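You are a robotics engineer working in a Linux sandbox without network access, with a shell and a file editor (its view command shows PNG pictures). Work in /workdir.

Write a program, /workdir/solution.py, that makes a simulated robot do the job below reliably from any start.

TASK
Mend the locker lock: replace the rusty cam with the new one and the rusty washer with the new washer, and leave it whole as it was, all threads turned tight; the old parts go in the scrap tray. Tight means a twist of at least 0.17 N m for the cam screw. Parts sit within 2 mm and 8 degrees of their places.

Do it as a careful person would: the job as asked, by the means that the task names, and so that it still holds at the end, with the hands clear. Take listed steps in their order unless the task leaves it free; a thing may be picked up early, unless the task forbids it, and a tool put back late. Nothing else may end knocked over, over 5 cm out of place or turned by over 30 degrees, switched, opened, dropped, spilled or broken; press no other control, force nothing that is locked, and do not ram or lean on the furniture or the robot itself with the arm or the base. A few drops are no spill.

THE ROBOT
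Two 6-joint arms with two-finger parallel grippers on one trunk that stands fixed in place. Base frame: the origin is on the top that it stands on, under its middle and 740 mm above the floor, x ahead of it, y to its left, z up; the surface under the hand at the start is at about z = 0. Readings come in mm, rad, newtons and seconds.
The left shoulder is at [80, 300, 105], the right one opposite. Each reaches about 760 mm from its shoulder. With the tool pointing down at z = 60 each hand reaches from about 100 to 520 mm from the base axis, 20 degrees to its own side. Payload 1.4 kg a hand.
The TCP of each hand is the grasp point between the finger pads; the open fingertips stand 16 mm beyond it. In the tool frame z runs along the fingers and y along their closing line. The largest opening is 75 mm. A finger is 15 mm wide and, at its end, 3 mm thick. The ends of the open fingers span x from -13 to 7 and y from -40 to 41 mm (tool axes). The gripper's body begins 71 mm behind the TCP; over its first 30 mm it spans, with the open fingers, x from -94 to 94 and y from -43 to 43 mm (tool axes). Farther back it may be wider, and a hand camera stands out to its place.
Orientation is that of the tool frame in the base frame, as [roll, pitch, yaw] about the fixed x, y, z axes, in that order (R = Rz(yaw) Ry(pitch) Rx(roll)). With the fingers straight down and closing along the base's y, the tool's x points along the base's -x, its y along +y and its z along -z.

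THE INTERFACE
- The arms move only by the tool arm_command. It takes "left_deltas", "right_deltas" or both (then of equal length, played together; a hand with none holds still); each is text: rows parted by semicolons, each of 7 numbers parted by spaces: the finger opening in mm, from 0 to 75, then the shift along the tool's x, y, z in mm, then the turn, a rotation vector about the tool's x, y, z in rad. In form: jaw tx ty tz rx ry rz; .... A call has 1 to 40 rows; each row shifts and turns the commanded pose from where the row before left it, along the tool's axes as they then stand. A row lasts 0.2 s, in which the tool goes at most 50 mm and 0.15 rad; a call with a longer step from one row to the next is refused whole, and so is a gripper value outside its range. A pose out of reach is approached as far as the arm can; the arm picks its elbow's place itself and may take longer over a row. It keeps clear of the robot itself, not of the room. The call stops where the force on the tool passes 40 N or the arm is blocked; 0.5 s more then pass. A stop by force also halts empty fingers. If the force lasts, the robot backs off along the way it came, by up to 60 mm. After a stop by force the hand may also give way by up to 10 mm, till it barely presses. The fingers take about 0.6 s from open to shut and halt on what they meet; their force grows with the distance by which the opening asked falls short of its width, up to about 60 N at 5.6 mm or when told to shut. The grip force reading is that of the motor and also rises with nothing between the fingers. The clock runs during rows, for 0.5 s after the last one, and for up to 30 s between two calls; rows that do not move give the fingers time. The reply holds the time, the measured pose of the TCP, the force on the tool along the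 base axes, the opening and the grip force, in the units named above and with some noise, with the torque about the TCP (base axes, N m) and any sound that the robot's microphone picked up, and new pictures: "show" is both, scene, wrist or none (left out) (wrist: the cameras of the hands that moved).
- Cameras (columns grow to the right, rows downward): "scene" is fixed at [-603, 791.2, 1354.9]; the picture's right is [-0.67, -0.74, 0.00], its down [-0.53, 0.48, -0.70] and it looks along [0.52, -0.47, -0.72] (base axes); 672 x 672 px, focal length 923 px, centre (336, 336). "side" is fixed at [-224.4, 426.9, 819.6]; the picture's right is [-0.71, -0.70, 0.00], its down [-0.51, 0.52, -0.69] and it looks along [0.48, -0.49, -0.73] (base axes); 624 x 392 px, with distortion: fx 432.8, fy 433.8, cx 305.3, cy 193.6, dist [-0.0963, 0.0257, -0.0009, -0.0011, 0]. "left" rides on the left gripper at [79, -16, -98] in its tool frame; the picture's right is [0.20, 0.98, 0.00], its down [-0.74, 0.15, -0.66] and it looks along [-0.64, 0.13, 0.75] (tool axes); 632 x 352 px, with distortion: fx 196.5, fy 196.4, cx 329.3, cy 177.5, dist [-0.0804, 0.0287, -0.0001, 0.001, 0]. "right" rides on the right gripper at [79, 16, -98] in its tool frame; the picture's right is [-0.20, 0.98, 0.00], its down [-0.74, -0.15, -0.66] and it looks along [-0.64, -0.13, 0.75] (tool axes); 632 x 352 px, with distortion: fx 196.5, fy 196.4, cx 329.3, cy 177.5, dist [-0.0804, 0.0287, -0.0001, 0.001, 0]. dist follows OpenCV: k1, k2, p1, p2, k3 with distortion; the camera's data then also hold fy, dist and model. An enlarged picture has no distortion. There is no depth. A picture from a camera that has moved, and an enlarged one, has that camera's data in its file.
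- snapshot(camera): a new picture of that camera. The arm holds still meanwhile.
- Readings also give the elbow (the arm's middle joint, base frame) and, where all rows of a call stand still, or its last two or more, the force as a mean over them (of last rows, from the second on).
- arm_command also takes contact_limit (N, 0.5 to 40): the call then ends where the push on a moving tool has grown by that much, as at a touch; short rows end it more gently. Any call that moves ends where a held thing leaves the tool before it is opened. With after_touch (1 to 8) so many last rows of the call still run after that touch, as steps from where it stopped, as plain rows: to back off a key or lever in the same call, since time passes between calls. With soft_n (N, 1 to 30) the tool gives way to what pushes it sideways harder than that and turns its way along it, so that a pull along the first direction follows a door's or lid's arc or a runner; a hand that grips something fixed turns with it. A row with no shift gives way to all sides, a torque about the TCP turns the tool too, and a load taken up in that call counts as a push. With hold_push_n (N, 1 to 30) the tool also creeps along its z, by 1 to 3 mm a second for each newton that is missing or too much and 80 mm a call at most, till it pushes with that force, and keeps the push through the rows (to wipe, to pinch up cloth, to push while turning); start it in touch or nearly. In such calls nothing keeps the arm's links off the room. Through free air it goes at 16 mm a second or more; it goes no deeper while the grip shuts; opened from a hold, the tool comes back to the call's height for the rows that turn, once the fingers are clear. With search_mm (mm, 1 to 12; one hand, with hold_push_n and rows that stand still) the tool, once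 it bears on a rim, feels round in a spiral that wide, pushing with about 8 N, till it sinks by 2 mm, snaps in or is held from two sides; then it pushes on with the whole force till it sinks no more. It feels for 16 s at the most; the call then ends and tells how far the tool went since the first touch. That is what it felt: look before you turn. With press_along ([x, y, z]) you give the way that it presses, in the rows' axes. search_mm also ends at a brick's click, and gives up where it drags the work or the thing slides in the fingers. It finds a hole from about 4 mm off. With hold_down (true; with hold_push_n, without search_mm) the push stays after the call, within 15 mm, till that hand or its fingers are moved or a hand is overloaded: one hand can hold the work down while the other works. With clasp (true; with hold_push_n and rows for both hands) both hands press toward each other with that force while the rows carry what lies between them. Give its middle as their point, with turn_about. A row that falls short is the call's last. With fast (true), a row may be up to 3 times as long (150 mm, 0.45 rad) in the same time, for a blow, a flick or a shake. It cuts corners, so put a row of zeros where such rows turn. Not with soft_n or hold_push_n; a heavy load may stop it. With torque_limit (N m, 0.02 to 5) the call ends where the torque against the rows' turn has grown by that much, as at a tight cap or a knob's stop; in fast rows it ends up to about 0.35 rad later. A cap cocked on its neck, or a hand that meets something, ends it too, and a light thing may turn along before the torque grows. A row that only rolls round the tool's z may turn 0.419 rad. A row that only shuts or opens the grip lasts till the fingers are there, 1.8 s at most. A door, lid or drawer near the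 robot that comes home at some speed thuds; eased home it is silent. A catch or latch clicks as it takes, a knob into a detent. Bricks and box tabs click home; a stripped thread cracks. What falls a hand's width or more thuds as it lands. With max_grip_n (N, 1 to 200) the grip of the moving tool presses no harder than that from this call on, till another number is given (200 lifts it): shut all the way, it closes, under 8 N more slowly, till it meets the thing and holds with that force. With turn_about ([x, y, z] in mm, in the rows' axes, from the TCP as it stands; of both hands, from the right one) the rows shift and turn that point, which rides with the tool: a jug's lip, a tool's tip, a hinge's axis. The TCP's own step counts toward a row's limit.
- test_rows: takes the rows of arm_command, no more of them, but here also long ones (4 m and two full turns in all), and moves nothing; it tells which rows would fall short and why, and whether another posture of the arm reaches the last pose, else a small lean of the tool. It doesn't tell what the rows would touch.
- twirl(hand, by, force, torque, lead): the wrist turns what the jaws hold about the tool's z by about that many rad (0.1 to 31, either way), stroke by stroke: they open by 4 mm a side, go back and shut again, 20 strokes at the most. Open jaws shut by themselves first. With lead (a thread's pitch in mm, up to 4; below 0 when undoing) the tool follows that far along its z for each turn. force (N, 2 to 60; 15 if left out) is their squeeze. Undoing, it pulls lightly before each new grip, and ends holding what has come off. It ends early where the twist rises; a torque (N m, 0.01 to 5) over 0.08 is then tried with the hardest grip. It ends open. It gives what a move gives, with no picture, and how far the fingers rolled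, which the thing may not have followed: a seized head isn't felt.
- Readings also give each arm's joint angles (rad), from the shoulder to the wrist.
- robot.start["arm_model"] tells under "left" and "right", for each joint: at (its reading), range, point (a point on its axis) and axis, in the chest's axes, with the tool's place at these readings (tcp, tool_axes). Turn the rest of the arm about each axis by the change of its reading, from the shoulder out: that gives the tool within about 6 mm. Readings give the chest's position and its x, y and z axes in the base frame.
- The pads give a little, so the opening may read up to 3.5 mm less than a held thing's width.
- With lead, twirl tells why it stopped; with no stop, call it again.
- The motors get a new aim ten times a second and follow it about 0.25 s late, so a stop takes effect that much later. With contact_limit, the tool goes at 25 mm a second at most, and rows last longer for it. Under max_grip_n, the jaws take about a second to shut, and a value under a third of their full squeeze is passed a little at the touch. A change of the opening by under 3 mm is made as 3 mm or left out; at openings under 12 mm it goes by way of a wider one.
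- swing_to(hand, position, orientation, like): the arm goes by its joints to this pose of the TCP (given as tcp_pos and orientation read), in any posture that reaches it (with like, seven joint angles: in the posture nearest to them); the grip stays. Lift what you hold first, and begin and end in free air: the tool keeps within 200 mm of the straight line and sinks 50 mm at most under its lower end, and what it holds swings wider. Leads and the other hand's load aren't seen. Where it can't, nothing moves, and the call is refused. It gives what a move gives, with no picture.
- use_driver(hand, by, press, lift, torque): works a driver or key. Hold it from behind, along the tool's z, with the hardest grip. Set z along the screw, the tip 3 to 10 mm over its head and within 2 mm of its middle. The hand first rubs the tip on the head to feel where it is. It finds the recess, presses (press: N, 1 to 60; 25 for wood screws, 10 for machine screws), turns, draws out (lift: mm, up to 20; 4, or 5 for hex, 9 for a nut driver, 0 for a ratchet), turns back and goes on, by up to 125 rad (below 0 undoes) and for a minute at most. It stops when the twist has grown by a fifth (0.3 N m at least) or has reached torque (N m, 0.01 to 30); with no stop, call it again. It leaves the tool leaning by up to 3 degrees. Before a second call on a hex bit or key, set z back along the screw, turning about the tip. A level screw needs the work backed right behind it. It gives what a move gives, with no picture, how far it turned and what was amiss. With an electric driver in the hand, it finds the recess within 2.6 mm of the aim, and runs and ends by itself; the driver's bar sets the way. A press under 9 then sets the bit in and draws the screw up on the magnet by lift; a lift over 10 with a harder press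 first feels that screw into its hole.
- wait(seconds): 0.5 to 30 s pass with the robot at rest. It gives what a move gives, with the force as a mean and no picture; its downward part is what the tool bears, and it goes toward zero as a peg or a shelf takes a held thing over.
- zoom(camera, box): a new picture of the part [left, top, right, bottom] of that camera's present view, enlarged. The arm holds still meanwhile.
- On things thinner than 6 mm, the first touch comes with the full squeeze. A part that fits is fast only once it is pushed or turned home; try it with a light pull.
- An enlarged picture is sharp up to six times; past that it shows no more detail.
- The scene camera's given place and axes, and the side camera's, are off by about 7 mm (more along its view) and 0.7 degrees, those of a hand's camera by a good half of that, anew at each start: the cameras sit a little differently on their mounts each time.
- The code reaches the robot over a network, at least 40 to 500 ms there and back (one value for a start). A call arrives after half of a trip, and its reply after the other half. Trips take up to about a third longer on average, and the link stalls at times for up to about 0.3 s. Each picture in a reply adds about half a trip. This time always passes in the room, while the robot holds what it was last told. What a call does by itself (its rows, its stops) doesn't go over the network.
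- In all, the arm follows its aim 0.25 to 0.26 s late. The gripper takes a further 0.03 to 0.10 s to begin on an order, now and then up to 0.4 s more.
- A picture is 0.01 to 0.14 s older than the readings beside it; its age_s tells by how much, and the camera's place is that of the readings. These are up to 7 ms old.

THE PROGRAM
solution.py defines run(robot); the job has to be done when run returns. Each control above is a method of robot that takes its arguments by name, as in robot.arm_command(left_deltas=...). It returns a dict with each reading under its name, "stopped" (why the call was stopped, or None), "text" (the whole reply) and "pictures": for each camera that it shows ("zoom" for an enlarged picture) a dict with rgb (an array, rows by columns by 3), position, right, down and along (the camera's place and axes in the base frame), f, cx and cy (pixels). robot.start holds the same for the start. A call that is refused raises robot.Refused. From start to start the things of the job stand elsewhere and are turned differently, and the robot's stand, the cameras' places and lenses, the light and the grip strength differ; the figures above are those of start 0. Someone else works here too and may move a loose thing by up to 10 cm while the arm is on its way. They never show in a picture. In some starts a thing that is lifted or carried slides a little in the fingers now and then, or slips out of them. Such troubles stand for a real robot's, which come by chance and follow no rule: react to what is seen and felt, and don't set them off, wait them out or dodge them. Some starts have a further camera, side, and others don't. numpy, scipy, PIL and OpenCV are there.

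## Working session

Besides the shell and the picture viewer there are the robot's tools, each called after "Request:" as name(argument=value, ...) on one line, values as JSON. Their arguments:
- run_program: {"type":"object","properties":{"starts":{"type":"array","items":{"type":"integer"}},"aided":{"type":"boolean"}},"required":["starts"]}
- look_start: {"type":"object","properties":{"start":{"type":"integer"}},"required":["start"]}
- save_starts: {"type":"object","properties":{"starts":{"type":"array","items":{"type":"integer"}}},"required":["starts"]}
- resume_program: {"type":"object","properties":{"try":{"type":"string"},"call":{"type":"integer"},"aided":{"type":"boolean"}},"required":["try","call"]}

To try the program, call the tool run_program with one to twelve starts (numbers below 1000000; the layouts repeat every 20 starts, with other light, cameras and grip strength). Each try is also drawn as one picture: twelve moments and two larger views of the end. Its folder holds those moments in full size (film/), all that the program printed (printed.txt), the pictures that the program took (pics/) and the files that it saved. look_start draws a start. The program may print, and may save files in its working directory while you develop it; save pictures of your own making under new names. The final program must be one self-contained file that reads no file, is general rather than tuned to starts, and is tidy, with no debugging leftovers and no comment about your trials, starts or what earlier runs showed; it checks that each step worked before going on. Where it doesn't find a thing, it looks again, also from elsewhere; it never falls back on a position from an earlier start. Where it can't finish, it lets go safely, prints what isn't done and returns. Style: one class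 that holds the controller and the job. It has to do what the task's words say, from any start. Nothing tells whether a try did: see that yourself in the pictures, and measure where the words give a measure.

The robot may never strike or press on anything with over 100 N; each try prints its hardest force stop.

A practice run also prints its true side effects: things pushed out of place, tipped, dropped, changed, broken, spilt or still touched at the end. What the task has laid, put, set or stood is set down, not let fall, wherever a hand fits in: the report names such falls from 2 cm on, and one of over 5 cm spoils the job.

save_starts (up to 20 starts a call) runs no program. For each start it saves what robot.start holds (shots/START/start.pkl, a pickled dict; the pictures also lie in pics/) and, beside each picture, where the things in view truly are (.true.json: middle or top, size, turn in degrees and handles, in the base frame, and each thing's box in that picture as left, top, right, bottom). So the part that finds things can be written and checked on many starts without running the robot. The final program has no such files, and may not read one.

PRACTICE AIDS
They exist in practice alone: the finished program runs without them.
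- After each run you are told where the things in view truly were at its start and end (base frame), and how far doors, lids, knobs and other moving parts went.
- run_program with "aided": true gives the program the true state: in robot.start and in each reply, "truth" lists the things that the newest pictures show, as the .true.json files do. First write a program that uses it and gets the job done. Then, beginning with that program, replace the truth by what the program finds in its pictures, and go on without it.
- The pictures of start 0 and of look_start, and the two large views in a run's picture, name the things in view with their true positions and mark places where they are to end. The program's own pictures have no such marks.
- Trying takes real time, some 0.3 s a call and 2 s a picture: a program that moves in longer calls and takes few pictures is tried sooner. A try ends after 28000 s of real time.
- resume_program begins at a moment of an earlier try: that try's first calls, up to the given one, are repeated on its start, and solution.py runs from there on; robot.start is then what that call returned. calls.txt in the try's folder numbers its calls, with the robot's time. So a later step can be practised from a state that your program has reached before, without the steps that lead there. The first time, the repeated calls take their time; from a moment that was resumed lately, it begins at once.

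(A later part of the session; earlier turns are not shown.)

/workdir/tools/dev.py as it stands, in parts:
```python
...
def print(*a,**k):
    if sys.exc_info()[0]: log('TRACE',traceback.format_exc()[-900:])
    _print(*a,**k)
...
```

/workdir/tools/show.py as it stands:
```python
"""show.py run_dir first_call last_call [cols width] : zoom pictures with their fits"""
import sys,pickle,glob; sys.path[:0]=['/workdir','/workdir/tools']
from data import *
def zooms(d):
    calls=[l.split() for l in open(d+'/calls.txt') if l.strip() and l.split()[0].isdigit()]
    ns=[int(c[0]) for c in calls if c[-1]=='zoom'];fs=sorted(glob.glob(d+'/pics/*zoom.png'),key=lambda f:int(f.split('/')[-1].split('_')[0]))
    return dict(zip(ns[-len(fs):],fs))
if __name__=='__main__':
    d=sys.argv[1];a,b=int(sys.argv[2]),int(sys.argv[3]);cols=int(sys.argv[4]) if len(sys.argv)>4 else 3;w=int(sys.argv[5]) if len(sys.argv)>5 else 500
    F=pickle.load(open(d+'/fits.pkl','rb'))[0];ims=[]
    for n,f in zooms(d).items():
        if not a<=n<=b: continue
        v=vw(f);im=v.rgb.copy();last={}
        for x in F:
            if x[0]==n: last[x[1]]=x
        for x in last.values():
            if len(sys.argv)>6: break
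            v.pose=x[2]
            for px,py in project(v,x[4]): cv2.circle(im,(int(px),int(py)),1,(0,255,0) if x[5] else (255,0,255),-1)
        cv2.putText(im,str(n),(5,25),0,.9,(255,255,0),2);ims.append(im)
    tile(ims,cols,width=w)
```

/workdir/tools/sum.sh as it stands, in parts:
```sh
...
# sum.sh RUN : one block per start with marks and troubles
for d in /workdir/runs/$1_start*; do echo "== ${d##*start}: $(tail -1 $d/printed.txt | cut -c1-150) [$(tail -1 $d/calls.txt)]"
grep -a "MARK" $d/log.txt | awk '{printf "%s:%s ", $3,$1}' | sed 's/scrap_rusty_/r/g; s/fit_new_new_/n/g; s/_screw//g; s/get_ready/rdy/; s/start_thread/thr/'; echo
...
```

```bash
cd /workdir; sed -n 1260,1770p core.py
```

```text
        heading = self.plan_heading(swung)
        if heading is not None and self.trim(hand, grip, (1, 1, .6, 2.5)):
            self.set_jaw(hand, 0, max_grip_n=FULL_GRIP)
            self.rise(hand, 20)
            self.travel(hand, shift(z=25) @ swung(heading))
            self.glide(hand, shift(z=20) @ swung(heading))
            self.play(hand, self.line(hand, shift(z=-6) @ swung(heading), step=1.5))
        self.let_go(hand, 24)

    def take_screw(self):
        """Take the screw by its head, from the block or from wherever it has slipped to."""
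        hand = self.right
        if self.screw_parked:
            self.places["screw"], self.screw_parked = self.go_to_block()[0], False
        for _ in range(14):
            hand.held = None
            self.set_jaw(hand, 24)
            self.find(hand, "screw")
            self.see_door(hand, self.places["screw"])
            for lean in (FLANGE_LEAN, 0):
                heading = self.plan_heading(partial(self.screw_grip, self.places["screw"], lean=lean))
                if heading is not None:
                    break
            else:
                break
            grip = partial(self.screw_grip, heading=heading, lean=lean)
            screw = self.close_in(grip)
            if screw is not None and screw[2, 2] < UPRIGHT:
                self.upend(screw, grip(screw))
            elif screw is not None and self.pinch_head(screw, heading):
                hand.held = Record(name="screw", width=HEAD_WIDTH, pose=inverse(HEAD_HOLD))
                self.rise(hand, HOVER)
                if self.holds(hand):
                    return
        raise RuntimeError("the screw can't be taken up")

    def keep_screw(self):
        held = self.right.held
        if held and held.name == "screw" and not self.holds(self.right):
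            self.take_screw()

    # -- planning

    def obstacles(self, hand, name):
        found = [(np.eye(4), MAST), (self.places["door"], DOOR), (self.places["board"], FITTINGS),
                 (self.places["tray"], TRAY_WALLS)]
        if name == "new washer":
            found.append((self.places["board"] @ shift(24.5, 25, 11), CAM_BOX))
        if name == "screw":
            found.append((level(self.lock_for(hand)) @ shift(z=2), CAM_BOX))
        return [(inverse(pose @ shift(*top)), np.array([length, width]) / 2, radius)
                for pose, boxes in found for top, length, width, radius in boxes]

    def lock_for(self, hand):
        return self.places["lock"] if hand.lock is None else hand.lock

    def awkwardness(self, hand, pose, opening, obstacles):
        """What speaks against a tool pose: a lean, a far-turned wrist, things close by, a failed try."""
        roll = abs(self.heading(hand, pose) - self.bearing(hand, pose[:3, 3]))
        slope = np.degrees(np.arcsin(pose[2, 1]))
        cost = (tilt_of(pose) / 9) ** 2 + (slope / 7) ** 2 + (roll / 70) ** 4
        for other in self.failed:
            way = self.miss(pose, other)
            cost += 9 * np.exp(-np.linalg.norm(way[3:]) / .4 - (np.linalg.norm(way[:3]) / 60) ** 2)
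        points = apply(pose, hand_points(opening))
        for obstacle in obstacles:
            gap = np.maximum(*gaps(points, obstacle)).min()
            cost += 12 * np.exp(-max(gap, -6) / 3) + 2 * np.exp(-max(gap, 0) / 15) + 5 * max(-6 - gap, 0)
        return cost

    def within_reach(self, hand, pose, slack):
        """Whether the arm takes a pose with so many mm to spare, and without meeting the robot's feet."""
        outward = spin(z=self.bearing(hand, pose[:3, 3]))[:3, 0]
        above = shift(*outward * slack) @ shift(z=HOVER) @ pose
        if not all(self.posture(hand, each, .08)[1] for each in (pose, above)):
            return False
        for away in self.from_feet(hand, pose):
            closer = shift(*away / np.linalg.norm(away) * -slack / 4) @ pose
            way = [*np.linspace(hand.aim, self.overhead(hand, pose), 6)[1:],
                   *(self.posture(hand, shift(z=z) @ closer)[0] for z in (HOVER + 10, -slack))]
            probe = Record(command=hand.command, jaw=hand.jaw)
            rows = ";".join(self.row(probe, self.forward(hand, joints)[0]) for joints in way)
            if "fall short" in self.robot.test_rows(**{hand.name + "_deltas": rows})["text"]:
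                return False
        return True

    def best(self, options, slacks):
        """The cheapest option whose poses are all within its hand's reach, or None.

        Among options of a like cost, those with reach to spare go first.
        """
        for slack, option in sorted(product(slacks, options),
                                    key=lambda each: (each[1].cost // RELAY_COST, -each[0], each[1].cost)):
            if all(self.within_reach(option.hand, pose, slack) for pose in option.poses[::-1]):
                return Record(**vars(option), slack=slack)
        return None

    def grips(self, hand, name, toll=0):
        """The ways for a hand to take a part. A new part that can't be fitted so must be taken twice."""
        shape, part, obstacles = THINGS[name][0], self.places[name], self.obstacles(hand, name)
        seats = [self.lock_for(hand) @ spin(z=yaw) for yaw in range(0, 360, shape.period)]
        mounted, new = self.on_lock(part), name in NEW_PARTS
        depth = (MOUNTED[name] if mounted and not new else shape).depth + 1.2 * (tilt_of(part) > 10)
        stances = [(lean, 0) for lean in LEANS] + STEEP_GRIPS * (not mounted)
        for (heading, offset, width, cost), (lean, short) in product(shape.grips, stances):
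            grip = shift(offset, 0, -depth) @ spin(z=heading) @ shift(-short) @ reaching(0, lean)
            pose = part @ grip
            more, play = min((self.awkwardness(hand, pose, width + play, obstacles) + 14 / play, play)
                             for play in (14, 7))
            cost += more + mounted * (lean / 7.5) ** 2 + 3 * short
            option = partial(Record, hand=hand, grip=grip, width=width, opening=width + play)
            if cost < HOPELESS:
                yield option(cost=toll + cost + RELAY_COST * new, poses=[pose])
            if cost < HOPELESS and new and lean in LEANS:
                costs = [self.awkwardness(hand, seat @ grip, width, ()) for seat in seats]
                yield option(cost=toll + cost + min(costs) + 3 * (lean / 15) ** 4,
                             poses=[pose, seats[np.argmin(costs)] @ grip])

    def drops(self, hand, place, middle=(0, 0, 16)):
        """The ways to lay a part, whose middle is given in the tool frame, in the tray or on the board."""
        obstacles = [(inverse(shift(*top)), np.zeros(2), radius) for top, _, _, radius in MAST]
        taken = self.laid + [self.places[name][:3, 3] for name in NEW_PARTS]
        for spot, turn, lean in product(SPOTS[place], (-80, -40, 0, 40, 80), LEANS):
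            point = apply(self.places[place], spot)
            pose = shift(*point) @ reaching(self.bearing(hand, point) + turn, lean)
            pose = shift(*(point - apply(pose, middle))[:2]) @ pose
            crowded = sum(8 * np.exp(-np.linalg.norm((point - other)[:2]) / 30) for other in taken)
            yield Record(cost=self.awkwardness(hand, pose, 40, obstacles) + crowded + abs(spot[1]) / 12,
                         hand=hand, poses=[pose], point=point)

    def drags(self, hand, name):
        """The ways for a hand to slide a part out of a tight spot; none if it lies in the open."""
        obstacles = self.obstacles(hand, name)
        middle = apply(self.places[name], (*THINGS[name][0].face.mean(0), 0))
        if self.on_lock(self.places[name]) or room(middle[None], obstacles)[0] > 30:
            return
        way = max(prism(arc(1), 0),
                  key=lambda each: room(middle + np.outer(np.linspace(0, DRAG, 5), each), obstacles).sum())
        for turn, lean, lead in product(range(-120, 121, 20), (0, 10, 20, 30, 40), (5, 11)):
            start = shift(*middle + lead * way) @ reaching(self.bearing(hand, middle) + turn, lean)
            poses = [start, shift(*DRAG * way) @ start]
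            yield Record(hand=hand, poses=poses,
                         cost=sum(self.awkwardness(hand, pose, 0, obstacles) for pose in poses) + lead / 5)

    def choose_grip(self, name):
        """The best grip of either hand, or None. It counts that the screw may have to be put away."""
        options = []
        for hand in self.hands:
            if hand.held and self.plan_heading(self.at_block) is None:
                continue
            toll = PARKING_COST * bool(hand.held)
            if name in NEW_PARTS:
                toll += PARKING_COST * (hand.lock is None)
            else:
                drop = self.best(self.drops(hand, "tray"), (15,))
                toll += RELAY_COST if drop is None else drop.cost
            options += self.grips(hand, name, toll)
        return self.best(options, (15, 4))

    # -- carrying parts

    def see_held(self, hand, also=None):
        """Measure the held plate anew. Gives its pose, None if it is gone, and the picture."""
        held = hand.held
        shape, guess = THINGS[held.name][0], hand.pose @ held.pose
        middle = apply(guess, (*shape.face.mean(0), 0))
        if also is None:
            view = self.look(hand, middle - (0, 0, 6), 58)
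        else:
            view = self.look(hand, (middle + also) / 2, 76)
        if hand.width < held.width - 6:
            return None, view
        guess = hand.pose @ held.pose
        pose = measure(view, shape, [guess], least=.75, reach=1.2, slack=(3, 3, 3, 6, 6, 6))
        if pose is None:
            ranked = candidates(view, shape, None, guess, 8, (-12, 0, 12))
            starts = [each @ spin(*tilt) for _, each in ranked for tilt in ((0, 0), *arc(16)[:-1:12])]
            starts += [hand.pose @ shift(z=15) @ spin(y=pivot) @ shift(z=-15) @ held.pose
                       for pivot in range(-48, 49, 12)]
            pose = measure(view, shape, starts)
        if pose is not None:
            held.pose = inverse(hand.pose) @ pose
        return pose, view

    def pick(self, plan, name):
        """Take a cam or washer by its rim. Tells whether it is in the fingers."""
        hand = plan.hand
        self.make_room(hand)
        self.travel(hand, shift(z=HOVER + 10) @ plan.poses[0], jaw=60)
        if self.locate(hand, name, self.places[name], 40) is None:
            return False
        if np.linalg.norm((self.places[name] - self.places["board"])[:2, 3]) < 130:
            self.locate(hand, "board", self.places["board"], 40)
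        self.see_door(hand, self.places[name])
        plan = self.best(self.grips(hand, name), (min(8, plan.slack), 0))
        if plan is None:
            return False
        above = shift(z=HOVER) @ plan.poses[0]
        if np.linalg.norm(self.miss(hand.command, above)[3:]) > .5:
            self.travel(hand, above)
            if self.locate(hand, name, self.places[name], 15) is None:
                return False
        self.glide(hand, shift(z=18) @ self.places[name] @ plan.grip, jaw=plan.opening)
        for height, play, tries in ((7, 1.5, 12), (.8, .7, 8), (0, .45, 7)):
            if height == 0:
                self.set_jaw(hand, plan.width + 5)
            part = self.locate(hand, name, self.places[name], 7)
            if part is None or not self.trim(hand, part @ shift(z=height) @ plan.grip, (1, 1, play, 1.5), tries,
                                             learn=height > 1):
                self.failed.append(plan.poses[0])
                return False
        if hand.lock is None and name in OLD_PARTS and not self.failed:
            hand.lock = part @ shift(z=3 * (name == "rusty washer"))
        self.set_jaw(hand, 0, max_grip_n=PLATE_GRIP)
        if -6 < hand.width - plan.width < 0:
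            hand.held = Record(name=name, width=plan.width, pose=inverse(plan.grip))
            if tilt_of(plan.grip) > max(LEANS) + 1:
                self.play(hand, self.line(hand, hand.pose @ shift(z=-HOVER), step=6, start=hand.joints))
            self.rise(hand, HOVER)
            if self.holds(hand):
                return True
        self.failed.append(plan.poses[0])
        self.let_go(hand, plan.opening)
        return False

    def drag_clear(self, name):
        """Press on a part that lies in a tight spot with the shut fingertips, and slide it into the open."""
        ways = [way for hand in self.hands if not hand.held for way in self.drags(hand, name)]
        plan = self.best(ways, (8, 0))
        if plan is None:
            return
        hand = plan.hand
        self.make_room(hand)
        self.travel(hand, shift(z=70) @ plan.poses[0], jaw=60)
        if self.locate(hand, name, self.places[name], 40) is not None:
            self.see_door(hand, self.places[name])
            plan = self.best(self.drags(hand, name), (4, 0))
            if plan is not None:
                start, end = plan.poses
                self.travel(hand, shift(z=70) @ start, jaw=0)
                self.glide(hand, shift(z=14) @ start)
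                if self.trim(hand, shift(z=3) @ start, (1.5, 1.5, 1.5, 3), 6):
                    path = self.line(hand, shift(z=-12) @ start, step=3, start=hand.joints)
                    self.play(hand, path + self.line(hand, shift(z=-12) @ end, step=3, start=path[-1]))
                    self.failed = []
                else:
                    self.failed.append(start)
                self.rise(hand, 60)
                self.set_jaw(hand, 60)
        self.find(hand, name)

    def fetch(self, name):
        """Get a cam or washer into the fingers of the better hand. Gives that hand."""
        for _ in range(12):
            plan = self.choose_grip(name)
            if plan is None or plan.cost > CRAMPED or len(self.failed) > 1:
                with suppress(RuntimeError):
                    self.drag_clear(name)
                plan = self.choose_grip(name)
            if plan is None:
                raise RuntimeError(f"the {name} is out of reach")
            if plan.hand.held:
                self.park_screw()
                continue
            try:
                if self.pick(plan, name):
                    return plan.hand
            except RuntimeError:
                self.failed.append(plan.poses[0])
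            self.find(plan.hand, name)
        raise RuntimeError(f"the {name} can't be picked up")

    def lay_down(self, hand, place):
        """Lay the held part in the tray or on the board. Tells whether it got there."""
        middle = apply(hand.held.pose, (*THINGS[hand.held.name][0].face.mean(0), 0))
        for _ in range(4):
            plan, known = self.best(self.drops(hand, place, middle), (15, 4)), self.places[place]
            if plan is None:
                return False
            self.make_room(hand)
            self.travel(hand, shift(z=70) @ plan.poses[0])
            seen = self.locate(hand, place, known, 40)
            if seen is None:
                self.find(hand, place)
            elif np.linalg.norm((seen - known)[:2, 3]) < 40:
                plan = self.best(self.drops(hand, place, middle), (5, 0)) or plan
                break
        else:
            raise RuntimeError(f"the {place} isn't to be seen from close by")
        self.glide(hand, shift(z=62) @ plan.poses[0])
        if not self.holds(hand):
            return False
        self.play(hand, self.line(hand, shift(z=-8) @ plan.poses[0], step=8))
        arrived = self.holds(hand)
        self.laid.append(plan.point)
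        self.let_go(hand, hand.held.width + 10)
        return arrived

    def in_tray(self, name):
        local = inverse(self.places["tray"]) @ self.places[name]
        return abs(local[0, 3]) < 62 and abs(local[1, 3]) < 52 and local[2, 3] < -5

    def regain(self, hand, name):
        """Set aside a part that the hand couldn't deliver, or let it be lost, and find it again."""
        if self.holds(hand) and not self.lay_down(hand, "board") and self.holds(hand):
            raise RuntimeError(f"there is no place for the {name}")
        hand.held = None
        self.set_jaw(hand, 60)
        self.find(hand, name)

    # -- seating a plate

    @staticmethod
    def holding_at(hand, pose):
        """The tool pose that puts the held thing at a pose."""
        return pose @ inverse(hand.held.pose)

    def plan_seating(self, hand, shape):
        """Choose among the turns in which the held plate fits the spindle. Tells whether one will do."""
        lock, part = self.lock_for(hand), hand.held.pose
        poses = [lock @ spin(z=yaw) @ inverse(part) for yaw in range(0, 360, shape.period)]
        for pose in sorted(poses, key=lambda each: self.awkwardness(hand, each, 30, ())):
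            if tilt_of(pose) < SEATING_LEAN and self.within_reach(hand, pose, 0):
                hand.held.pose = inverse(pose) @ lock
                return True
        return False

    def see_beneath(self, hand, also=None):
        """Measure the held plate. Gives its pose or None, and the picture of what shows past it."""
        part, view = self.see_held(hand, also)
        if part is not None:
            view.screens.append(plate_screen(view, part, THINGS[hand.held.name][0].outline))
        return part, view

    @staticmethod
    def see_spindle(view, shape, guess):
        """The pose of the spindle's end, by what shows in the held plate's hole and past its rim, or None.

        Under a washer too little shows to tell the height, so the guess has to give that.
        """
        lock, play = (LOCK_WITH_WASHER, 1) if shape is CAM else (BARE_LOCK, .01)
        starts = [guess @ shift(x, y) for x, y in product((-3, 0, 3), repeat=2)]
        for each in (SPINDLE, lock):
            ranked = candidates(view, each, None, guess, 7, (-3, 0, 3), (0, -2 * play))
            starts += [pose for _, pose in ranked[:3]]
        return measure(view, lock, starts, share=.1, slack=(3, 3, play, .3, .3, 1.5), reach=1.2)

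    def steer_on(self, hand, shape, lock):
        """Nudge the held plate about on the spindle's end until it sinks. Gives the lock as last seen."""
        before, blind = np.inf, 0
        for _ in range(14):
            part, view = self.see_beneath(hand)
            if part is None or blind > 4 or (height := (inverse(lock) @ part)[2, 3]) < .7:
                break
            end = lock if shape is CAM else lock @ shift(z=min(height - ON_SPINDLE, 1))
            seen, aside = self.see_spindle(view, shape, end), np.inf
            blind = blind + 1 if seen is None else 0
            if seen is not None:
                lock, end = seen @ inverse(end) @ lock, seen
                aside, height = np.linalg.norm((inverse(lock) @ part)[:2, 3]), (inverse(lock) @ part)[2, 3]
            if max(aside, before) < .45 and height < ON_SPINDLE:
                break
            stuck = max(.7, .75 * before) < aside
            before = np.inf if stuck else aside
            lift = np.clip(height - ON_SPINDLE, 0, 1.4) + .4 if stuck else -1.1
            goal = end @ shift(z=ON_SPINDLE + lift)
            self.trim(hand, self.holding_at(hand, goal), (.15, .15, .45, 2), 1, False, hand.held.pose)
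        return lock

    def press_home(self, hand, depth):
        """Push the held plate down. Tells whether the square then stops its turn and shows in its hole."""
        pressed, yaws = shift(z=-13 - depth) @ hand.pose @ hand.held.pose, []
        self.play(hand, self.line(hand, self.holding_at(hand, pressed), step=3, start=hand.joints))
        for turn in (-12, 12, 2):
            self.play(hand, self.line(hand, self.holding_at(hand, pressed @ spin(z=turn))))
            yaws.append(yaw_of(inverse(pressed) @ hand.pose @ hand.held.pose))
        part, view = self.see_held(hand)
        if part is None or yaws[1] - yaws[0] > 19.5:
            return False
        tips = apply(inverse(hand.held.pose), [(-4.2, 0, 16), (7, 0, 16)])[:, 2].min()
        spindle = part @ shift(z=depth or min(0, tips + 3))
        bore = search(view, BORE, spindle, 2, yaws=(0,), heights=(0,), least=.5, slack=(2, 2, *[.01] * 4))
        return bore is not None and np.linalg.norm((inverse(spindle) @ bore)[:2, 3]) < .9

    def see_lock(self, hand, lock):
        """Measure the lock past the held plate. None if either isn't to be seen."""
        cam = THINGS[hand.held.name][0] is CAM
        radius = 30 if hand.lock is None else 12
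        for clear in (22, -22, 0) if cam and hand.held.pose[0, 0] > .5 else (0, 18, -18):
            self.glide(hand, self.holding_at(hand, lock @ shift(0, clear, 40)))
            part, view = self.see_beneath(hand, apply(lock, (0, 0, -8 if cam else -20)))
            if part is None:
                return None
            seen = search(view, LOCK_WITH_WASHER if cam else BARE_LOCK, lock, radius, yaws=(0,),
                          heights=np.linspace(-radius, radius, 3) / 4, least=.5,
                          slack=np.array([4, 4, 2, 1, 1, 1.5]) * radius / 12)
            if seen is not None:
                return seen
        return None

    def seat(self, hand):
        """Put the held plate on the spindle. Tells whether it lies there."""
        shape = THINGS[hand.held.name][0]
        lock = self.lock_for(hand)
        if not self.plan_seating(hand, shape):
            return False
        self.travel(hand, self.holding_at(hand, shift(z=40) @ lock))
        for _ in range(3):
            lock = self.see_lock(hand, lock)
            if lock is None:
                return False
            for _ in range(2):
                self.glide(hand, self.holding_at(hand, lock @ shift(z=14)))
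                for height, tolerance, tries in ((5, (.6, .6, 1, 1), 6), (2.5, (.4, .4, .5, 2), 1)):
                    goal = self.holding_at(hand, lock @ shift(z=height))
                    self.trim(hand, goal, tolerance, tries, tries > 1, hand.held.pose)
                lock = self.steer_on(hand, shape, lock)
                if self.press_home(hand, 3 * (shape is WASHER)):
                    self.let_go(hand, hand.held.width + 12)
                    return True
                blocked = (inverse(lock) @ hand.pose @ hand.held.pose)[2, 3]
                lock = lock @ shift(z=np.clip(blocked + 1 - ON_SPINDLE, -1, 3))
                self.rise(hand, 20)
                if not self.holds(hand) or tilt_of(self.holding_at(hand, lock)) > SEATING_LEAN:
                    return False
        return False

    # -- the job

    def get_ready(self):
        names = ["tray", "new cam", "new washer", "board", "lock"]
        for hand in self.hands:
            self.make_room(hand)
            self.calibrate(hand)
            names = self.spot(hand, names)
        if names:
            self.survey(names, self.right)
        self.map_lock()

    def scrap(self, name):
        """Take an old part off the lock and lay it in the tray."""
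        known = self.right.lock if self.left.lock is None else self.left.lock
        self.places[name] = known @ shift(z=-3 * (name == "rusty washer"))
        for _ in range(5):
            hand = self.fetch(name)
            if self.lay_down(hand, "tray"):
                self.find(hand, "tray")
            else:
                self.regain(hand, name)
            if self.in_tray(name):
                return
        raise RuntimeError(f"the {name} doesn't get into the tray")

    def fit_new(self, name):
        """Put a new part on the spindle."""
        for _ in range(5):
            hand = self.fetch(name)
            if self.seat(hand):
                return
            self.regain(hand, name)
        raise RuntimeError(f"the {name} doesn't go onto the spindle")

    def put_screw_back(self):
        if self.screw_parked:
            self.take_screw()
        self.start_thread()
        self.screw_in(5.5)

    def inspect(self):
        """See that the new cam lies as the old one did, under a screw that is down."""
        heading = np.median(list(self.ring))
        self.play(self.right, self.orbit(self.lock_at, heading, 22), jaw=50)
        cam = self.see_cam(self.lock_at(heading), 5, 0)[0]
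        if cam is None or abs(yaw_of(inverse(self.lock_at(heading)) @ cam)) > 8:
            raise RuntimeError("the cam doesn't lie as it did")

    def withdraw(self):
        """Set down whatever is still held and take both hands out of the way."""
        for hand in sorted(self.hands, key=lambda each: each.pose[1, 3] * each.side):
            with suppress(RuntimeError, self.robot.Refused):
                if self.holds(hand) and hand.held.name == "screw":
                    self.park_screw()
                elif self.holds(hand):
                    self.lay_down(hand, "board")
            with suppress(RuntimeError, self.robot.Refused):
                if self.holds(hand):
                    self.play(hand, self.line(hand, shift(z=-hand.pose[2, 3]) @ hand.pose), contact_limit=6)
                self.set_jaw(hand, max(hand.width + 10, 24))
                self.park(hand)

    def run(self):
        steps = [("find the parts", self.get_ready),
                 ("take the screw out", self.unscrew),
                 *[(f"scrap the {name}", partial(self.scrap, name)) for name in OLD_PARTS],
                 *[(f"fit the {name}", partial(self.fit_new, name)) for name in NEW_PARTS],
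                 ("put the screw back and tighten it", self.put_screw_back),
                 ("check the lock", self.inspect)]
        try:
            while steps:
                self.failed = []
                steps[0][1]()
                steps.pop(0)
            print("Done: the lock is mended and the old parts are in the tray.")
        except Exception as trouble:
            print(f"Stopped, as {trouble}. Not done: {'; '.join(name for name, _ in steps)}.")
        self.withdraw()


def run(robot):
    LockRepair(robot).run()
```

View /workdir/runs/074_start183/film.png

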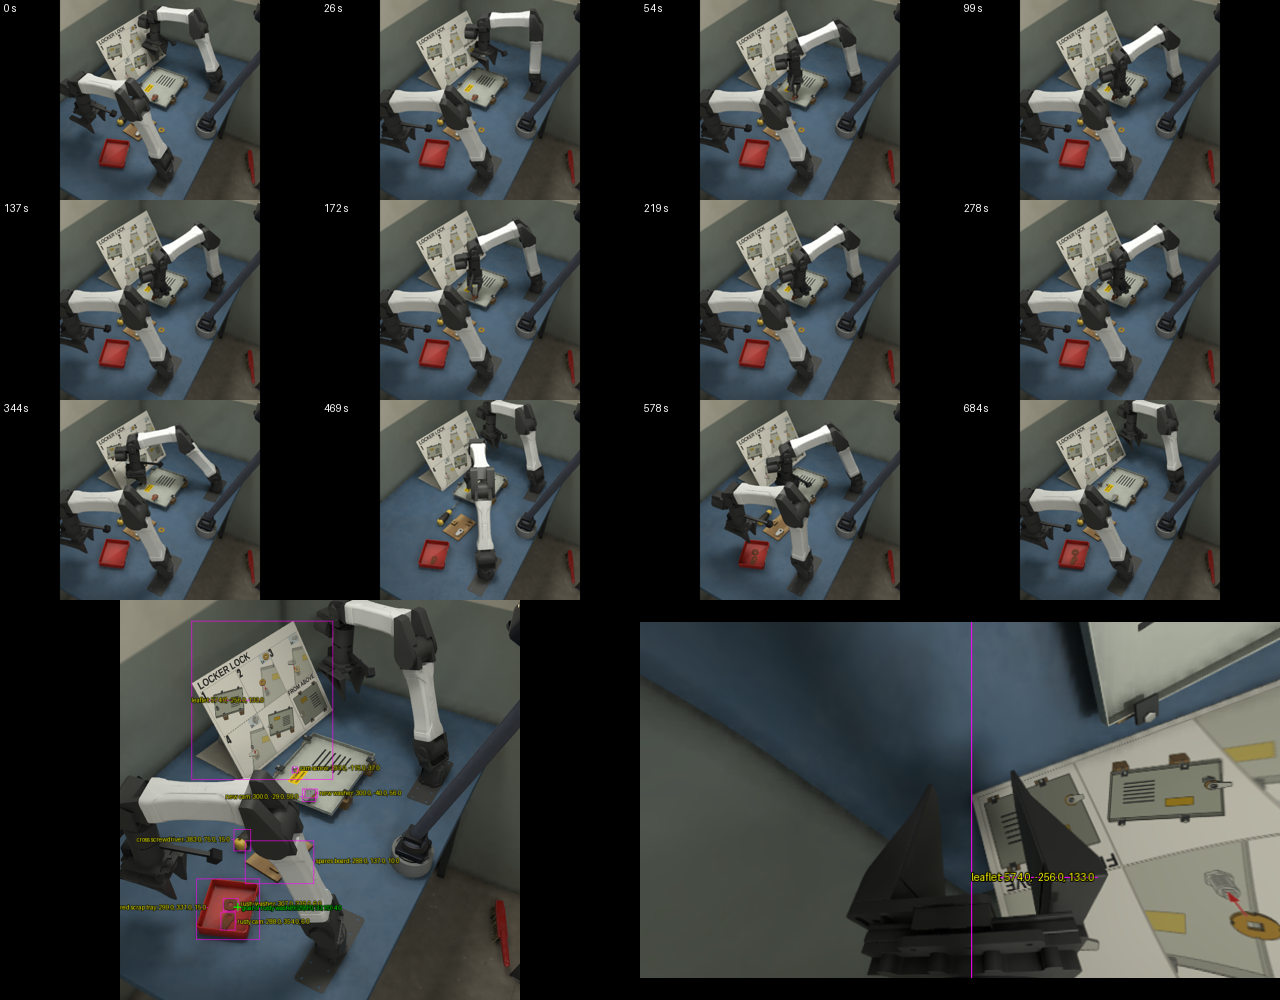

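View /workdir/runs/074_start188/film.png

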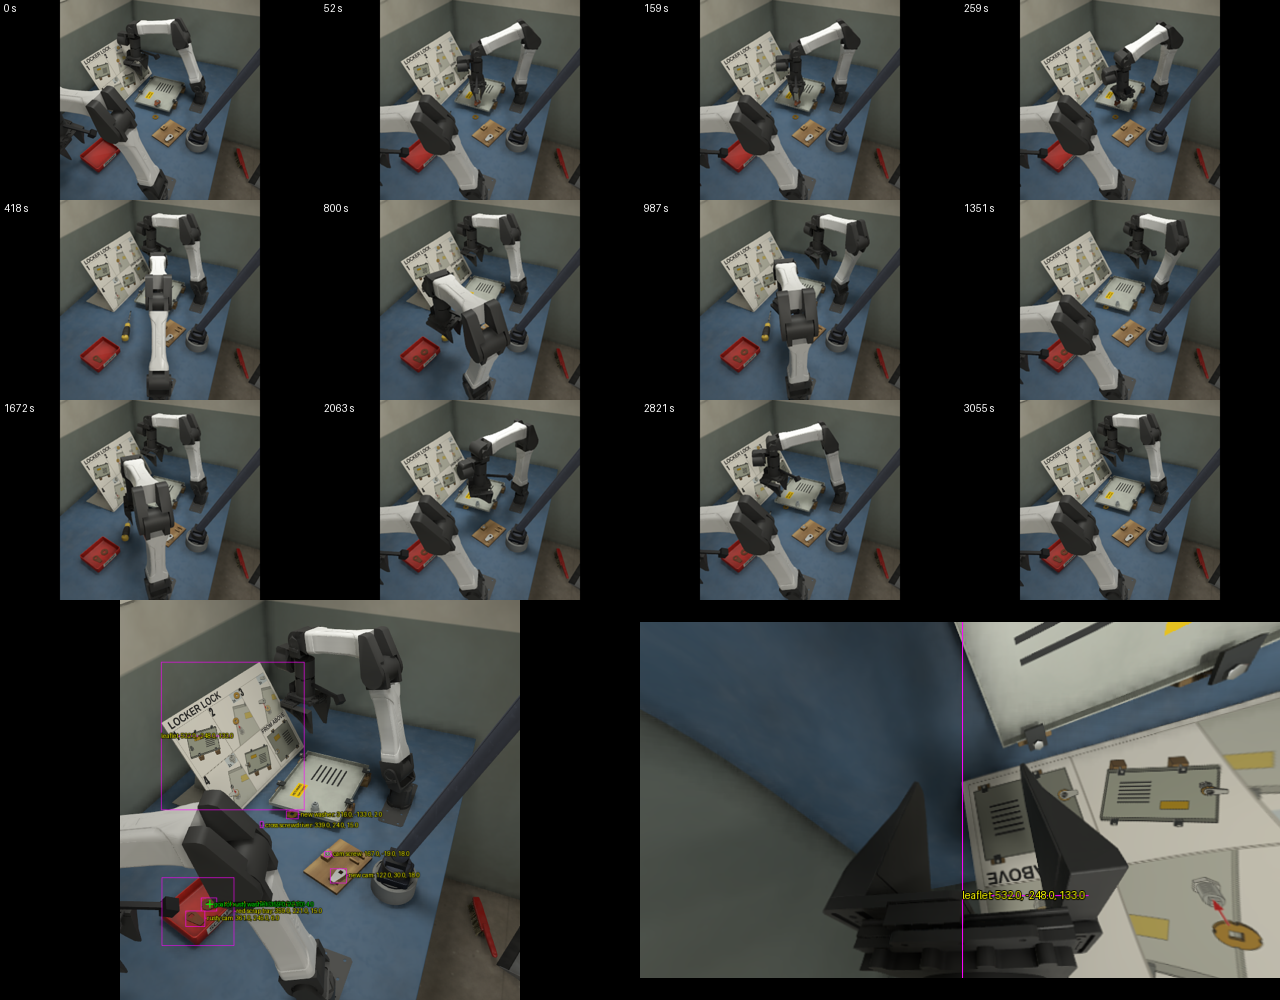

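```bash
cd /workdir; cat tools/pick.py; cat tools/dev.py; ls runs/074_start183/pics | tr '\n' ' '; echo; ls runs/074_start188/pics | tr '\n' ' ' | cut -c1-3000; nproc
```

```text
"""pick.py run cols width n n n ... : chosen zoom pictures with their fits"""
import sys,pickle; sys.path[:0]=['/workdir','/workdir/tools']
from data import *
from show import zooms
d='/workdir/runs/'+sys.argv[1];F=pickle.load(open(d+'/fits.pkl','rb'))[0];Z=zooms(d);ims=[]
for n in map(int,sys.argv[4:]):
    v=vw(Z[n]);im=v.rgb.copy();last={}
    for x in F:
        if x[0]==n: last[x[1]]=x
    for x in last.values():
        v.pose=x[2]
        for px,py in project(v,x[4])[::2]: cv2.circle(im,(int(px),int(py)),1,(0,255,0) if x[5] else (255,0,255),-1)
    cv2.putText(im,str(n),(5,25),0,.9,(255,255,0),2);ims.append(im)
tile(ims,int(sys.argv[2]),width=int(sys.argv[3]))
import sys,pickle,glob,os,traceback; sys.path.insert(0,'/workdir')
import core
from core import *
np.set_printoptions(precision=2,suppress=True,linewidth=200)
LOG=open('log.txt','w')
def log(*a): LOG.write(' '.join(map(str,a))+'\n');LOG.flush()
class Counted:
    def __init__(s,robot,n=0): s.r=robot;s.n=n;s.start=robot.start;s.Refused=robot.Refused;s.last=robot.start;s.truth={}
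    def __getattr__(s,name):
        f=getattr(s.r,name)
        def call(**kw):
            r=f(**kw);s.n+=1
            if 'time_s' in r: s.last=r
            for t in r.get('truth',[]): s.truth[t['name']]=t
            if r.get('stopped'): log(s.n,'STOP',r['stopped'][:110])
            for l in r.get('text','').split('\n'):
                if 'sound' in l or 'heard' in l or 'out of reach' in l: log(s.n,'SOUND',l[:170])
            return r
        return call
NAMES={id(v):k for k,v in vars(core).items() if isinstance(v,Record)}
FITS=[];CUR=[None]
_measure=core.measure
def measure(view,shape,starts,colour=None,least=.55,**o):
    got=[];_fit=core.fit
    def fit(*a,**k): got.append(_fit(*a,**k));return got[-1]
    core.fit=fit
    try: r=_measure(view,shape,starts,colour,least,**o)
    finally: core.fit=_fit
    b=max(got,key=lambda f:f.score);J=CUR[0];n=NAMES.get(id(shape),'?')
    FITS.append((view.n,n,view.pose,b.pose,apply(b.pose,shown_edges(view,shape,b.pose)[:,:3]),r is not None))
    log(view.n,'  fit',n,'OK' if r is not None else 'NO',f'{b.score:.2f} {b.share:.2f}',b.pose[:3,3],f'yaw {yaw_of(b.pose):.1f}',np.degrees(b.pose[:2,2]).round(1))
    return r
core.measure=measure
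class Dev(LockRepair):
    def __init__(s,robot,resume=None):
        CUR[0]=s;s.nudges=[]
        if resume is None: super().__init__(Counted(robot))
        else:
            d=pickle.load(open(resume,'rb'));n=d.pop('n');s.__dict__.update(d);s.robot=Counted(robot,n);s.nudges=[]
            for h in s.hands: h.limits=np.array(pickle.load(open('/workdir/shots/0/start.pkl','rb'))['arm_model'][h.name]['range'])[JOINTS]+(.015,-.015)
    def mark(s,name):
        d={k:v for k,v in s.__dict__.items() if k not in('robot','nudges')};d['n']=s.robot.n
        pickle.dump(d,open(name+'.pkl','wb'));log(s.robot.n,'MARK',name,s.robot.last['time_s'])
    def look(s,*a,**k):
        v=super().look(*a,**k);v.n=s.robot.n;return v
    def nudge(s,hand,step,learn=True):
        q=hand.joints;b=hand.breakaway.copy();r=super().nudge(hand,step,learn);s.nudges.append((hand.name,step,hand.joints-q,b,learn));return r
    def trim(s,hand,goal,*a,**k):
        n=s.robot.n;P=k.get('point',FINGERTIPS);e0=s.miss(hand.pose@P,goal@P);r=super().trim(hand,goal,*a,**k);e=s.miss(hand.pose@P,goal@P)
        if k.get('tries',1)==0: return r
        log(s.robot.n,'  trim',r,s.robot.n-n,e0[:3].round(1),'->',e[:3],np.degrees(e[3:]).round(1));return r
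    def say(s,*a):
        log(s.robot.n,*a)
    def true(s,*names):
        return [(n,s.robot.truth[n]['centre'],s.robot.truth[n]['yaw'],s.robot.truth[n]['tilt']) for n in names if n in s.robot.truth]
    def done(s): pickle.dump((FITS,s.nudges),open('fits.pkl','wb'))
def traced(name):
    def f(s,*a,**k):
        r=getattr(LockRepair,name)(s,*a,**k)
        log(s.robot.n,name,[x if isinstance(x,(str,int)) else round(x,2) if isinstance(x,float) else getattr(x,'name','.') for x in a],'->',r if isinstance(r,(str,bool,float,int,np.bool_)) else '','w',s.left.width,s.right.width,'t',s.robot.last['time_s']);return r
    setattr(Dev,name,f)
for n in ('calibrate','map_lock','pick','lay_down','let_go','seat','lower_screw','start_thread','screw_in','tighten','find','regain','survey','pinch_head','upend','withdraw','in_tray','drag_clear'): traced(n)
def marked(name):
    def f(s,*a):
        r=getattr(LockRepair,name)(s,*a);s.mark('_'.join([name,*a]).replace(' ','_'));return r
    setattr(Dev,name,f)
for n in ('get_ready','unscrew','scrap','fit_new','park_screw','take_screw','start_thread'): marked(n)
def twist(s,turn,*a,**k):
    h=s.right;r=LockRepair.twist(s,turn,*a,**k)
    log(s.robot.n,'  twist',turn,k,'did',round(r.turned,1),'rise',round(r.rise,1),'w',h.width,s.robot.last['right_ft_torque'][2],s.robot.last['right_grasp_force'],'RESISTED' if r.resisted else '');return r
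Dev.twist=twist
def see_screw(s,*a):
    r=LockRepair.see_screw(s,*a);log(s.robot.n,'  screw height',round(r[1],2),s.true('cam screw','new cam'));return r
Dev.see_screw=see_screw
def follow_hole(s,shape,g):
    r=LockRepair.follow_hole(s,shape,g);h=s.right;f=r@spin(z=s.heading(h,h.pose)-yaw_of(r));log(s.robot.n,'  tip',(inverse(f)@h.pose@h.held.pose@SCREW_TIP)[:3,3].round(1));return r
Dev.follow_hole=follow_hole
def steer_on(s,hand,shape,lock):
    n=s.robot.n;s.steer=[];s._h=hand;lock=LockRepair.steer_on(s,hand,shape,lock)
    log(s.robot.n,'  steer',hand.name,round(tilt_of(hand.pose)),(s.robot.n-n+1)//2,' '.join(s.steer),'z',round((inverse(lock)@hand.pose@hand.held.pose)[2,3],1),s.true(hand.held.name));return lock
Dev.steer_on=steer_on
def see_spindle(J,view,shape,guess):
    r=LockRepair.see_spindle(view,shape,guess);h=J._h;p=h.pose@h.held.pose
    J.steer.append('none' if r is None else '%.1f,%.1f,%.1f'%tuple((inverse(r@spin(z=J.heading(h,h.pose)-yaw_of(r)))@p)[:3,3]))
    return r
Dev.see_spindle=see_spindle
def press_home(s,hand,depth):
    ys=[];_play=s.play
    def play(*a,**k): r=_play(*a,**k);ys.append(round(yaw_of(hand.pose),1));return r
    s.play=play
    try: r=LockRepair.press_home(s,hand,depth)
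    finally: del s.play
    log(s.robot.n,'press_home',r,ys,s.true(hand.held.name),s.robot.last[hand.name+'_wrist_force'],'t',s.robot.last['time_s']);return r
Dev.press_home=press_home
def best(s,options,slacks):
    p=LockRepair.best(s,options,slacks)
    if p is not None and len(p.poses)==2 and not hasattr(p,'grip'): log(s.robot.n,'  dragplan',p.hand.name,round(p.cost,1),p.poses[0][:3,3],(p.poses[1]-p.poses[0])[:2,3],round(yaw_of(p.poses[0])),round(tilt_of(p.poses[0])))
    if p is None or hasattr(p,'grip'): log(s.robot.n,'  plan',p and f"{p.hand.name} cost {p.cost:.1f} h{wrap(yaw_of(p.grip)+180)%360:.0f} l{tilt_of(p.grip):.0f} open {p.opening} slack {p.slack}")
    return p
Dev.best=best
_sr=core.search_red
def search_red(view,shape,guess):
    r=_sr(view,shape,guess);log(view.n,'  red',None if r is None else (r[:3,3].round(1),round(yaw_of(r))))
    p=guess if r is None else r;FITS.append((view.n,'TRAY',view.pose,p,apply(p,shown_edges(view,shape,p)[:,:3]),r is not None));return r
core.search_red=search_red
import builtins
class RuntimeError(builtins.RuntimeError):
    def __init__(s,*a):
        Exception.__init__(s,*a);log('UNFINISHED',*a,[f.name for f in traceback.extract_stack()[-8:-1]])
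core.RuntimeError=RuntimeError
_print=builtins.print
def print(*a,**k):
    if sys.exc_info()[0]: log('TRACE',traceback.format_exc()[-900:])
    _print(*a,**k)
core.print=print
def go(robot,body,resume=None):
    J=Dev(robot,resume)
    try: body(J)
    except Exception: print(traceback.format_exc()[-700:])
    finally: J.done()
000_left.json 000_left.png 000_right.json 000_right.png 000_scene.json 000_scene.png 000_side.json 000_side.png 003_zoom.json 003_zoom.png 004_zoom.json 004_zoom.png 006_zoom.json 006_zoom.png 007_zoom.json 007_zoom.png 008_zoom.json 008_zoom.png 009_zoom.json 009_zoom.png 014_zoom.json 014_zoom.png 015_zoom.json 015_zoom.png 017_zoom.json 017_zoom.png 019_zoom.json 019_zoom.png 020_zoom.json 020_zoom.png 023_zoom.json 023_zoom.png 025_zoom.json 025_zoom.png 026_zoom.json 026_zoom.png 029_zoom.json 029_zoom.png 031_zoom.json 031_zoom.png 033_zoom.json 033_zoom.png 036_zoom.json 036_zoom.png 038_zoom.json 038_zoom.png 041_zoom.json 041_zoom.png 043_zoom.json 043_zoom.png 054_zoom.json 054_zoom.png 064_zoom.json 064_zoom.png 073_zoom.json 073_zoom.png 082_zoom.json 082_zoom.png 092_zoom.json 092_zoom.png 105_zoom.json 105_zoom.png 115_zoom.json 115_zoom.png 125_zoom.json 125_zoom.png 134_zoom.json 134_zoom.png 143_zoom.json 143_zoom.png 152_zoom.json 152_zoom.png 169_zoom.json 169_zoom.png 170_zoom.json 170_zoom.png 172_zoom.json 172_zoom.png 177_zoom.json 177_zoom.png 178_zoom.json 178_zoom.png 181_zoom.json 181_zoom.png 191_zoom.json 191_zoom.png 196_zoom.json 196_zoom.png 197_zoom.json 197_zoom.png 199_zoom.json 199_zoom.png 205_zoom.json 205_zoom.png 211_zoom.json 211_zoom.png 231_zoom.json 231_zoom.png 232_zoom.json 232_zoom.png 239_zoom.json 239_zoom.png 241_zoom.json 241_zoom.png 244_zoom.json 244_zoom.png 246_zoom.json 246_zoom.png 252_zoom.json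 252_zoom.png 264_zoom.json 264_zoom.png 273_zoom.json 273_zoom.png 276_zoom.json 276_zoom.png 278_zoom.json 278_zoom.png 282_zoom.json 282_zoom.png 291_zoom.json 291_zoom.png 303_zoom.json 303_zoom.png 313_zoom.json 313_zoom.png 315_zoom.json 315_zoom.png 316_zoom.json 316_zoom.png 318_zoom.json 318_zoom.png 323_zoom.json 323_zoom.png 332_zoom.json 332_zoom.png 338_zoom.json 338_zoom.png 344_zoom.json 344_zoom.png 346_zoom.json 346_zoom.png 348_zoom.json 348_zoom.png 350_zoom.json 350_zoom.png 355_zoom.json 355_zoom.png 362_zoom.json 362_zoom.png 363_zoom.json 363_zoom.png 365_zoom.json 365_zoom.png 368_zoom.json 368_zoom.png 378_zoom.json 378_zoom.png 388_zoom.json 388_zoom.png 394_zoom.json 394_zoom.png 396_zoom.json 396_zoom.png 398_zoom.json 398_zoom.png 403_zoom.json 403_zoom.png 
000_left.json 000_left.png 000_right.json 000_right.png 000_scene.json 000_scene.png 000_side.json 000_side.png 003_zoom.json 003_zoom.png 005_zoom.json 005_zoom.png 006_zoom.json 006_zoom.png 007_zoom.json 007_zoom.png 008_zoom.json 008_zoom.png 009_zoom.json 009_zoom.png 015_zoom.json 015_zoom.png 017_zoom.json 017_zoom.png 018_zoom.json 018_zoom.png 021_zoom.json 021_zoom.png 023_zoom.json 023_zoom.png 026_zoom.json 026_zoom.png 028_zoom.json 028_zoom.png 031_zoom.json 031_zoom.png 033_zoom.json 033_zoom.png 036_zoom.json 036_zoom.png 047_zoom.json 047_zoom.png 056_zoom.json 056_zoom.png 065_zoom.json 065_zoom.png 077_zoom.json 077_zoom.png 087_zoom.json 087_zoom.png 098_zoom.json 098_zoom.png 1000_zoom.json 1000_zoom.png 1004_zoom.json 1004_zoom.png 1005_zoom.json 1005_zoom.png 1006_zoom.json 1006_zoom.png 1007_zoom.json 1007_zoom.png 1008_zoom.json 1008_zoom.png 1010_zoom.json 1010_zoom.png 1011_zoom.json 1011_zoom.png 1012_zoom.json 1012_zoom.png 1014_zoom.json 1014_zoom.png 1015_zoom.json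 1015_zoom.png 1017_zoom.json 1017_zoom.png 1018_zoom.json 1018_zoom.png 1019_zoom.json 1019_zoom.png 1022_zoom.json 1022_zoom.png 1023_zoom.json 1023_zoom.png 1024_zoom.json 1024_zoom.png 1026_zoom.json 1026_zoom.png 1027_zoom.json 1027_zoom.png 1029_zoom.json 1029_zoom.png 1030_zoom.json 1030_zoom.png 1033_zoom.json 1033_zoom.png 1034_zoom.json 1034_zoom.png 1035_zoom.json 1035_zoom.png 1037_zoom.json 1037_zoom.png 1038_zoom.json 1038_zoom.png 1040_zoom.json 1040_zoom.png 1042_zoom.json 1042_zoom.png 1043_zoom.json 1043_zoom.png 1045_zoom.json 1045_zoom.png 1047_zoom.json 1047_zoom.png 1048_zoom.json 1048_zoom.png 1049_zoom.json 1049_zoom.png 1051_zoom.json 1051_zoom.png 1053_zoom.json 1053_zoom.png 1054_zoom.json 1054_zoom.png 1055_zoom.json 1055_zoom.png 1057_zoom.json 1057_zoom.png 1058_zoom.json 1058_zoom.png 1061_zoom.json 1061_zoom.png 1065_zoom.json 1065_zoom.png 1066_zoom.json 1066_zoom.png 1067_zoom.json 1067_zoom.png 1068_zoom.json 1068_zoom.png 1070_zoom.json 1070_zoom.png 1071_zoom.json 1071_zoom.png 1072_zoom.json 1072_zoom.png 1074_zoom.json 1074_zoom.png 1075_zoom.json 1075_zoom.png 1077_zoom.json 1077_zoom.png 1078_zoom.json 1078_zoom.png 1079_zoom.json 1079_zoom.png 107_zoom.json 107_zoom.png 1082_zoom.json 1082_zoom.png 1083_zoom.json 1083_zoom.png 1084_zoom.json 1084_zoom.png 1086_zoom.json 1086_zoom.png 1087_zoom.json 1087_zoom.png 1089_zoom.json 1089_zoom.png 1090_zoom.json 1090_zoom.png 1094_zoom.json 1094_zoom.png 1095_zoom.json 1095_zoom.png 1096_zoom.json 1096_zoom.png 1098_zoom.json 1098_zoom.png 1099_zoom.json 1099_zoom.png 1100_zoom.json 1100_zoom.png 1102_zoom.json 1102_zoom.png 1103_zoom.json 1103_zoom.png 1105_zoom.json 1105_zoom.png 1107_zoom.json 1107_zoom.png 1108_zoom.json 1108_zoom.png 1109_zoom.json 1109_zoom.png 1111_zoom.json 1111_zoom.png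 1113_zoom.json 1113_zoom.png 1114_zoom.json 1114_zoom.png 1115_zoom.json 1115_zoom.png 1117_zoom.json 1117_zoom.png 1118_zoom.json 1118_zoom.png 1121_zoom.json 1121_zoom.png 1125_
2
```

```bash
cd /workdir; cat > tools/tile.py <<'E'
"""tile.py TRY cols width a b [step]: zoom pictures by their call number"""
import sys,glob,cv2,numpy as np
d='/workdir/runs/'+sys.argv[1];cols,w,a,b=map(int,sys.argv[2:6]);step=int(sys.argv[6]) if len(sys.argv)>6 else 1
files=sorted(glob.glob(d+'/pics/*_zoom.png'),key=lambda f:int(f.split('/')[-1].split('_')[0]))
calls=[l.split() for l in open(d+'/calls.txt') if l.strip().endswith('zoom')]
ims=[]
for f,c in list(zip(files,calls)):
    if a<=int(c[0])<=b:
        im=cv2.imread(f);im=cv2.resize(im,(w,int(w*352/632)),interpolation=cv2.INTER_AREA)
        cv2.putText(im,c[0]+' '+c[1],(3,14),0,.45,(0,255,255),1);ims.append(im)
ims=ims[::step]
print(len(files),len(calls),len(ims))
while len(ims)%cols: ims.append(ims[0]*0)
cv2.imwrite(sys.argv[7] if len(sys.argv)>7 else '/tmp/t.png',np.vstack([np.hstack(ims[i:i+cols]) for i in range(0,len(ims),cols)]))
E
python3 tools/tile.py 074_start183 4 380 140 215 1 /tmp/t1.png; sed -n 140,185p runs/074_start183/calls.txt | tr '\n' ';'; echo; awk '{print $4}' runs/074_start188/calls.txt | sort | uniq -c; awk '$4!="zoom" && $4!="arm_command"{printf "%s:%s ",$1,substr($4,1,2)}' runs/074_start188/calls.txt | cut -c1-2500
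```

```text
80 80 17
140 296.3 s zoom;141 299.6 s arm_command;142 299.8 s zoom;143 301.8 s arm_command;144 303.1 s arm_command;145 304.0 s swing_to;146 304.9 s swing_to;147 305.0 s zoom;148 306.9 s zoom;149 309.4 s arm_command;150 309.6 s zoom;151 317.4 s arm_command;152 318.9 s arm_command;153 320.1 s arm_command;154 321.4 s arm_command;155 322.7 s arm_command;156 324.1 s arm_command;157 324.9 s swing_to;158 325.8 s swing_to;159 325.9 s zoom;160 327.2 s arm_command;161 329.0 s arm_command;162 329.9 s swing_to;163 330.7 s swing_to;164 330.9 s zoom;165 331.8 s zoom;166 334.4 s arm_command;167 334.6 s zoom;168 339.8 s arm_command;169 341.2 s arm_command;170 342.5 s arm_command;171 343.8 s arm_command;172 344.0 s zoom;173 345.7 s arm_command;174 346.9 s arm_command;175 348.2 s arm_command;176 349.5 s arm_command;177 350.8 s arm_command;178 351.0 s zoom;179 352.7 s arm_command;180 354.0 s arm_command;181 355.3 s arm_command;182 356.6 s arm_command;183 357.8 s arm_command;184 359.1 s arm_command;185 360.2 s arm_command;
    566 arm_command
     46 swing_to
      4 test_rows
      2 wait
    851 zoom
2:wa 11:wa 124:te 153:sw 154:sw 156:te 190:sw 191:sw 193:te 194:te 224:sw 225:sw 282:sw 283:sw 340:sw 341:sw 398:sw 399:sw 457:sw 458:sw 515:sw 516:sw 574:sw 575:sw 634:sw 635:sw 693:sw 694:sw 753:sw 754:sw 812:sw 813:sw 872:sw 873:sw 937:sw 938:sw 997:sw 998:sw 1056:sw 1057:sw 1115:sw 1116:sw 1172:sw 1173:sw 1231:sw 1232:sw 1289:sw 1290:sw 1347:sw 1348:sw 1404:sw 1405:sw 
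```

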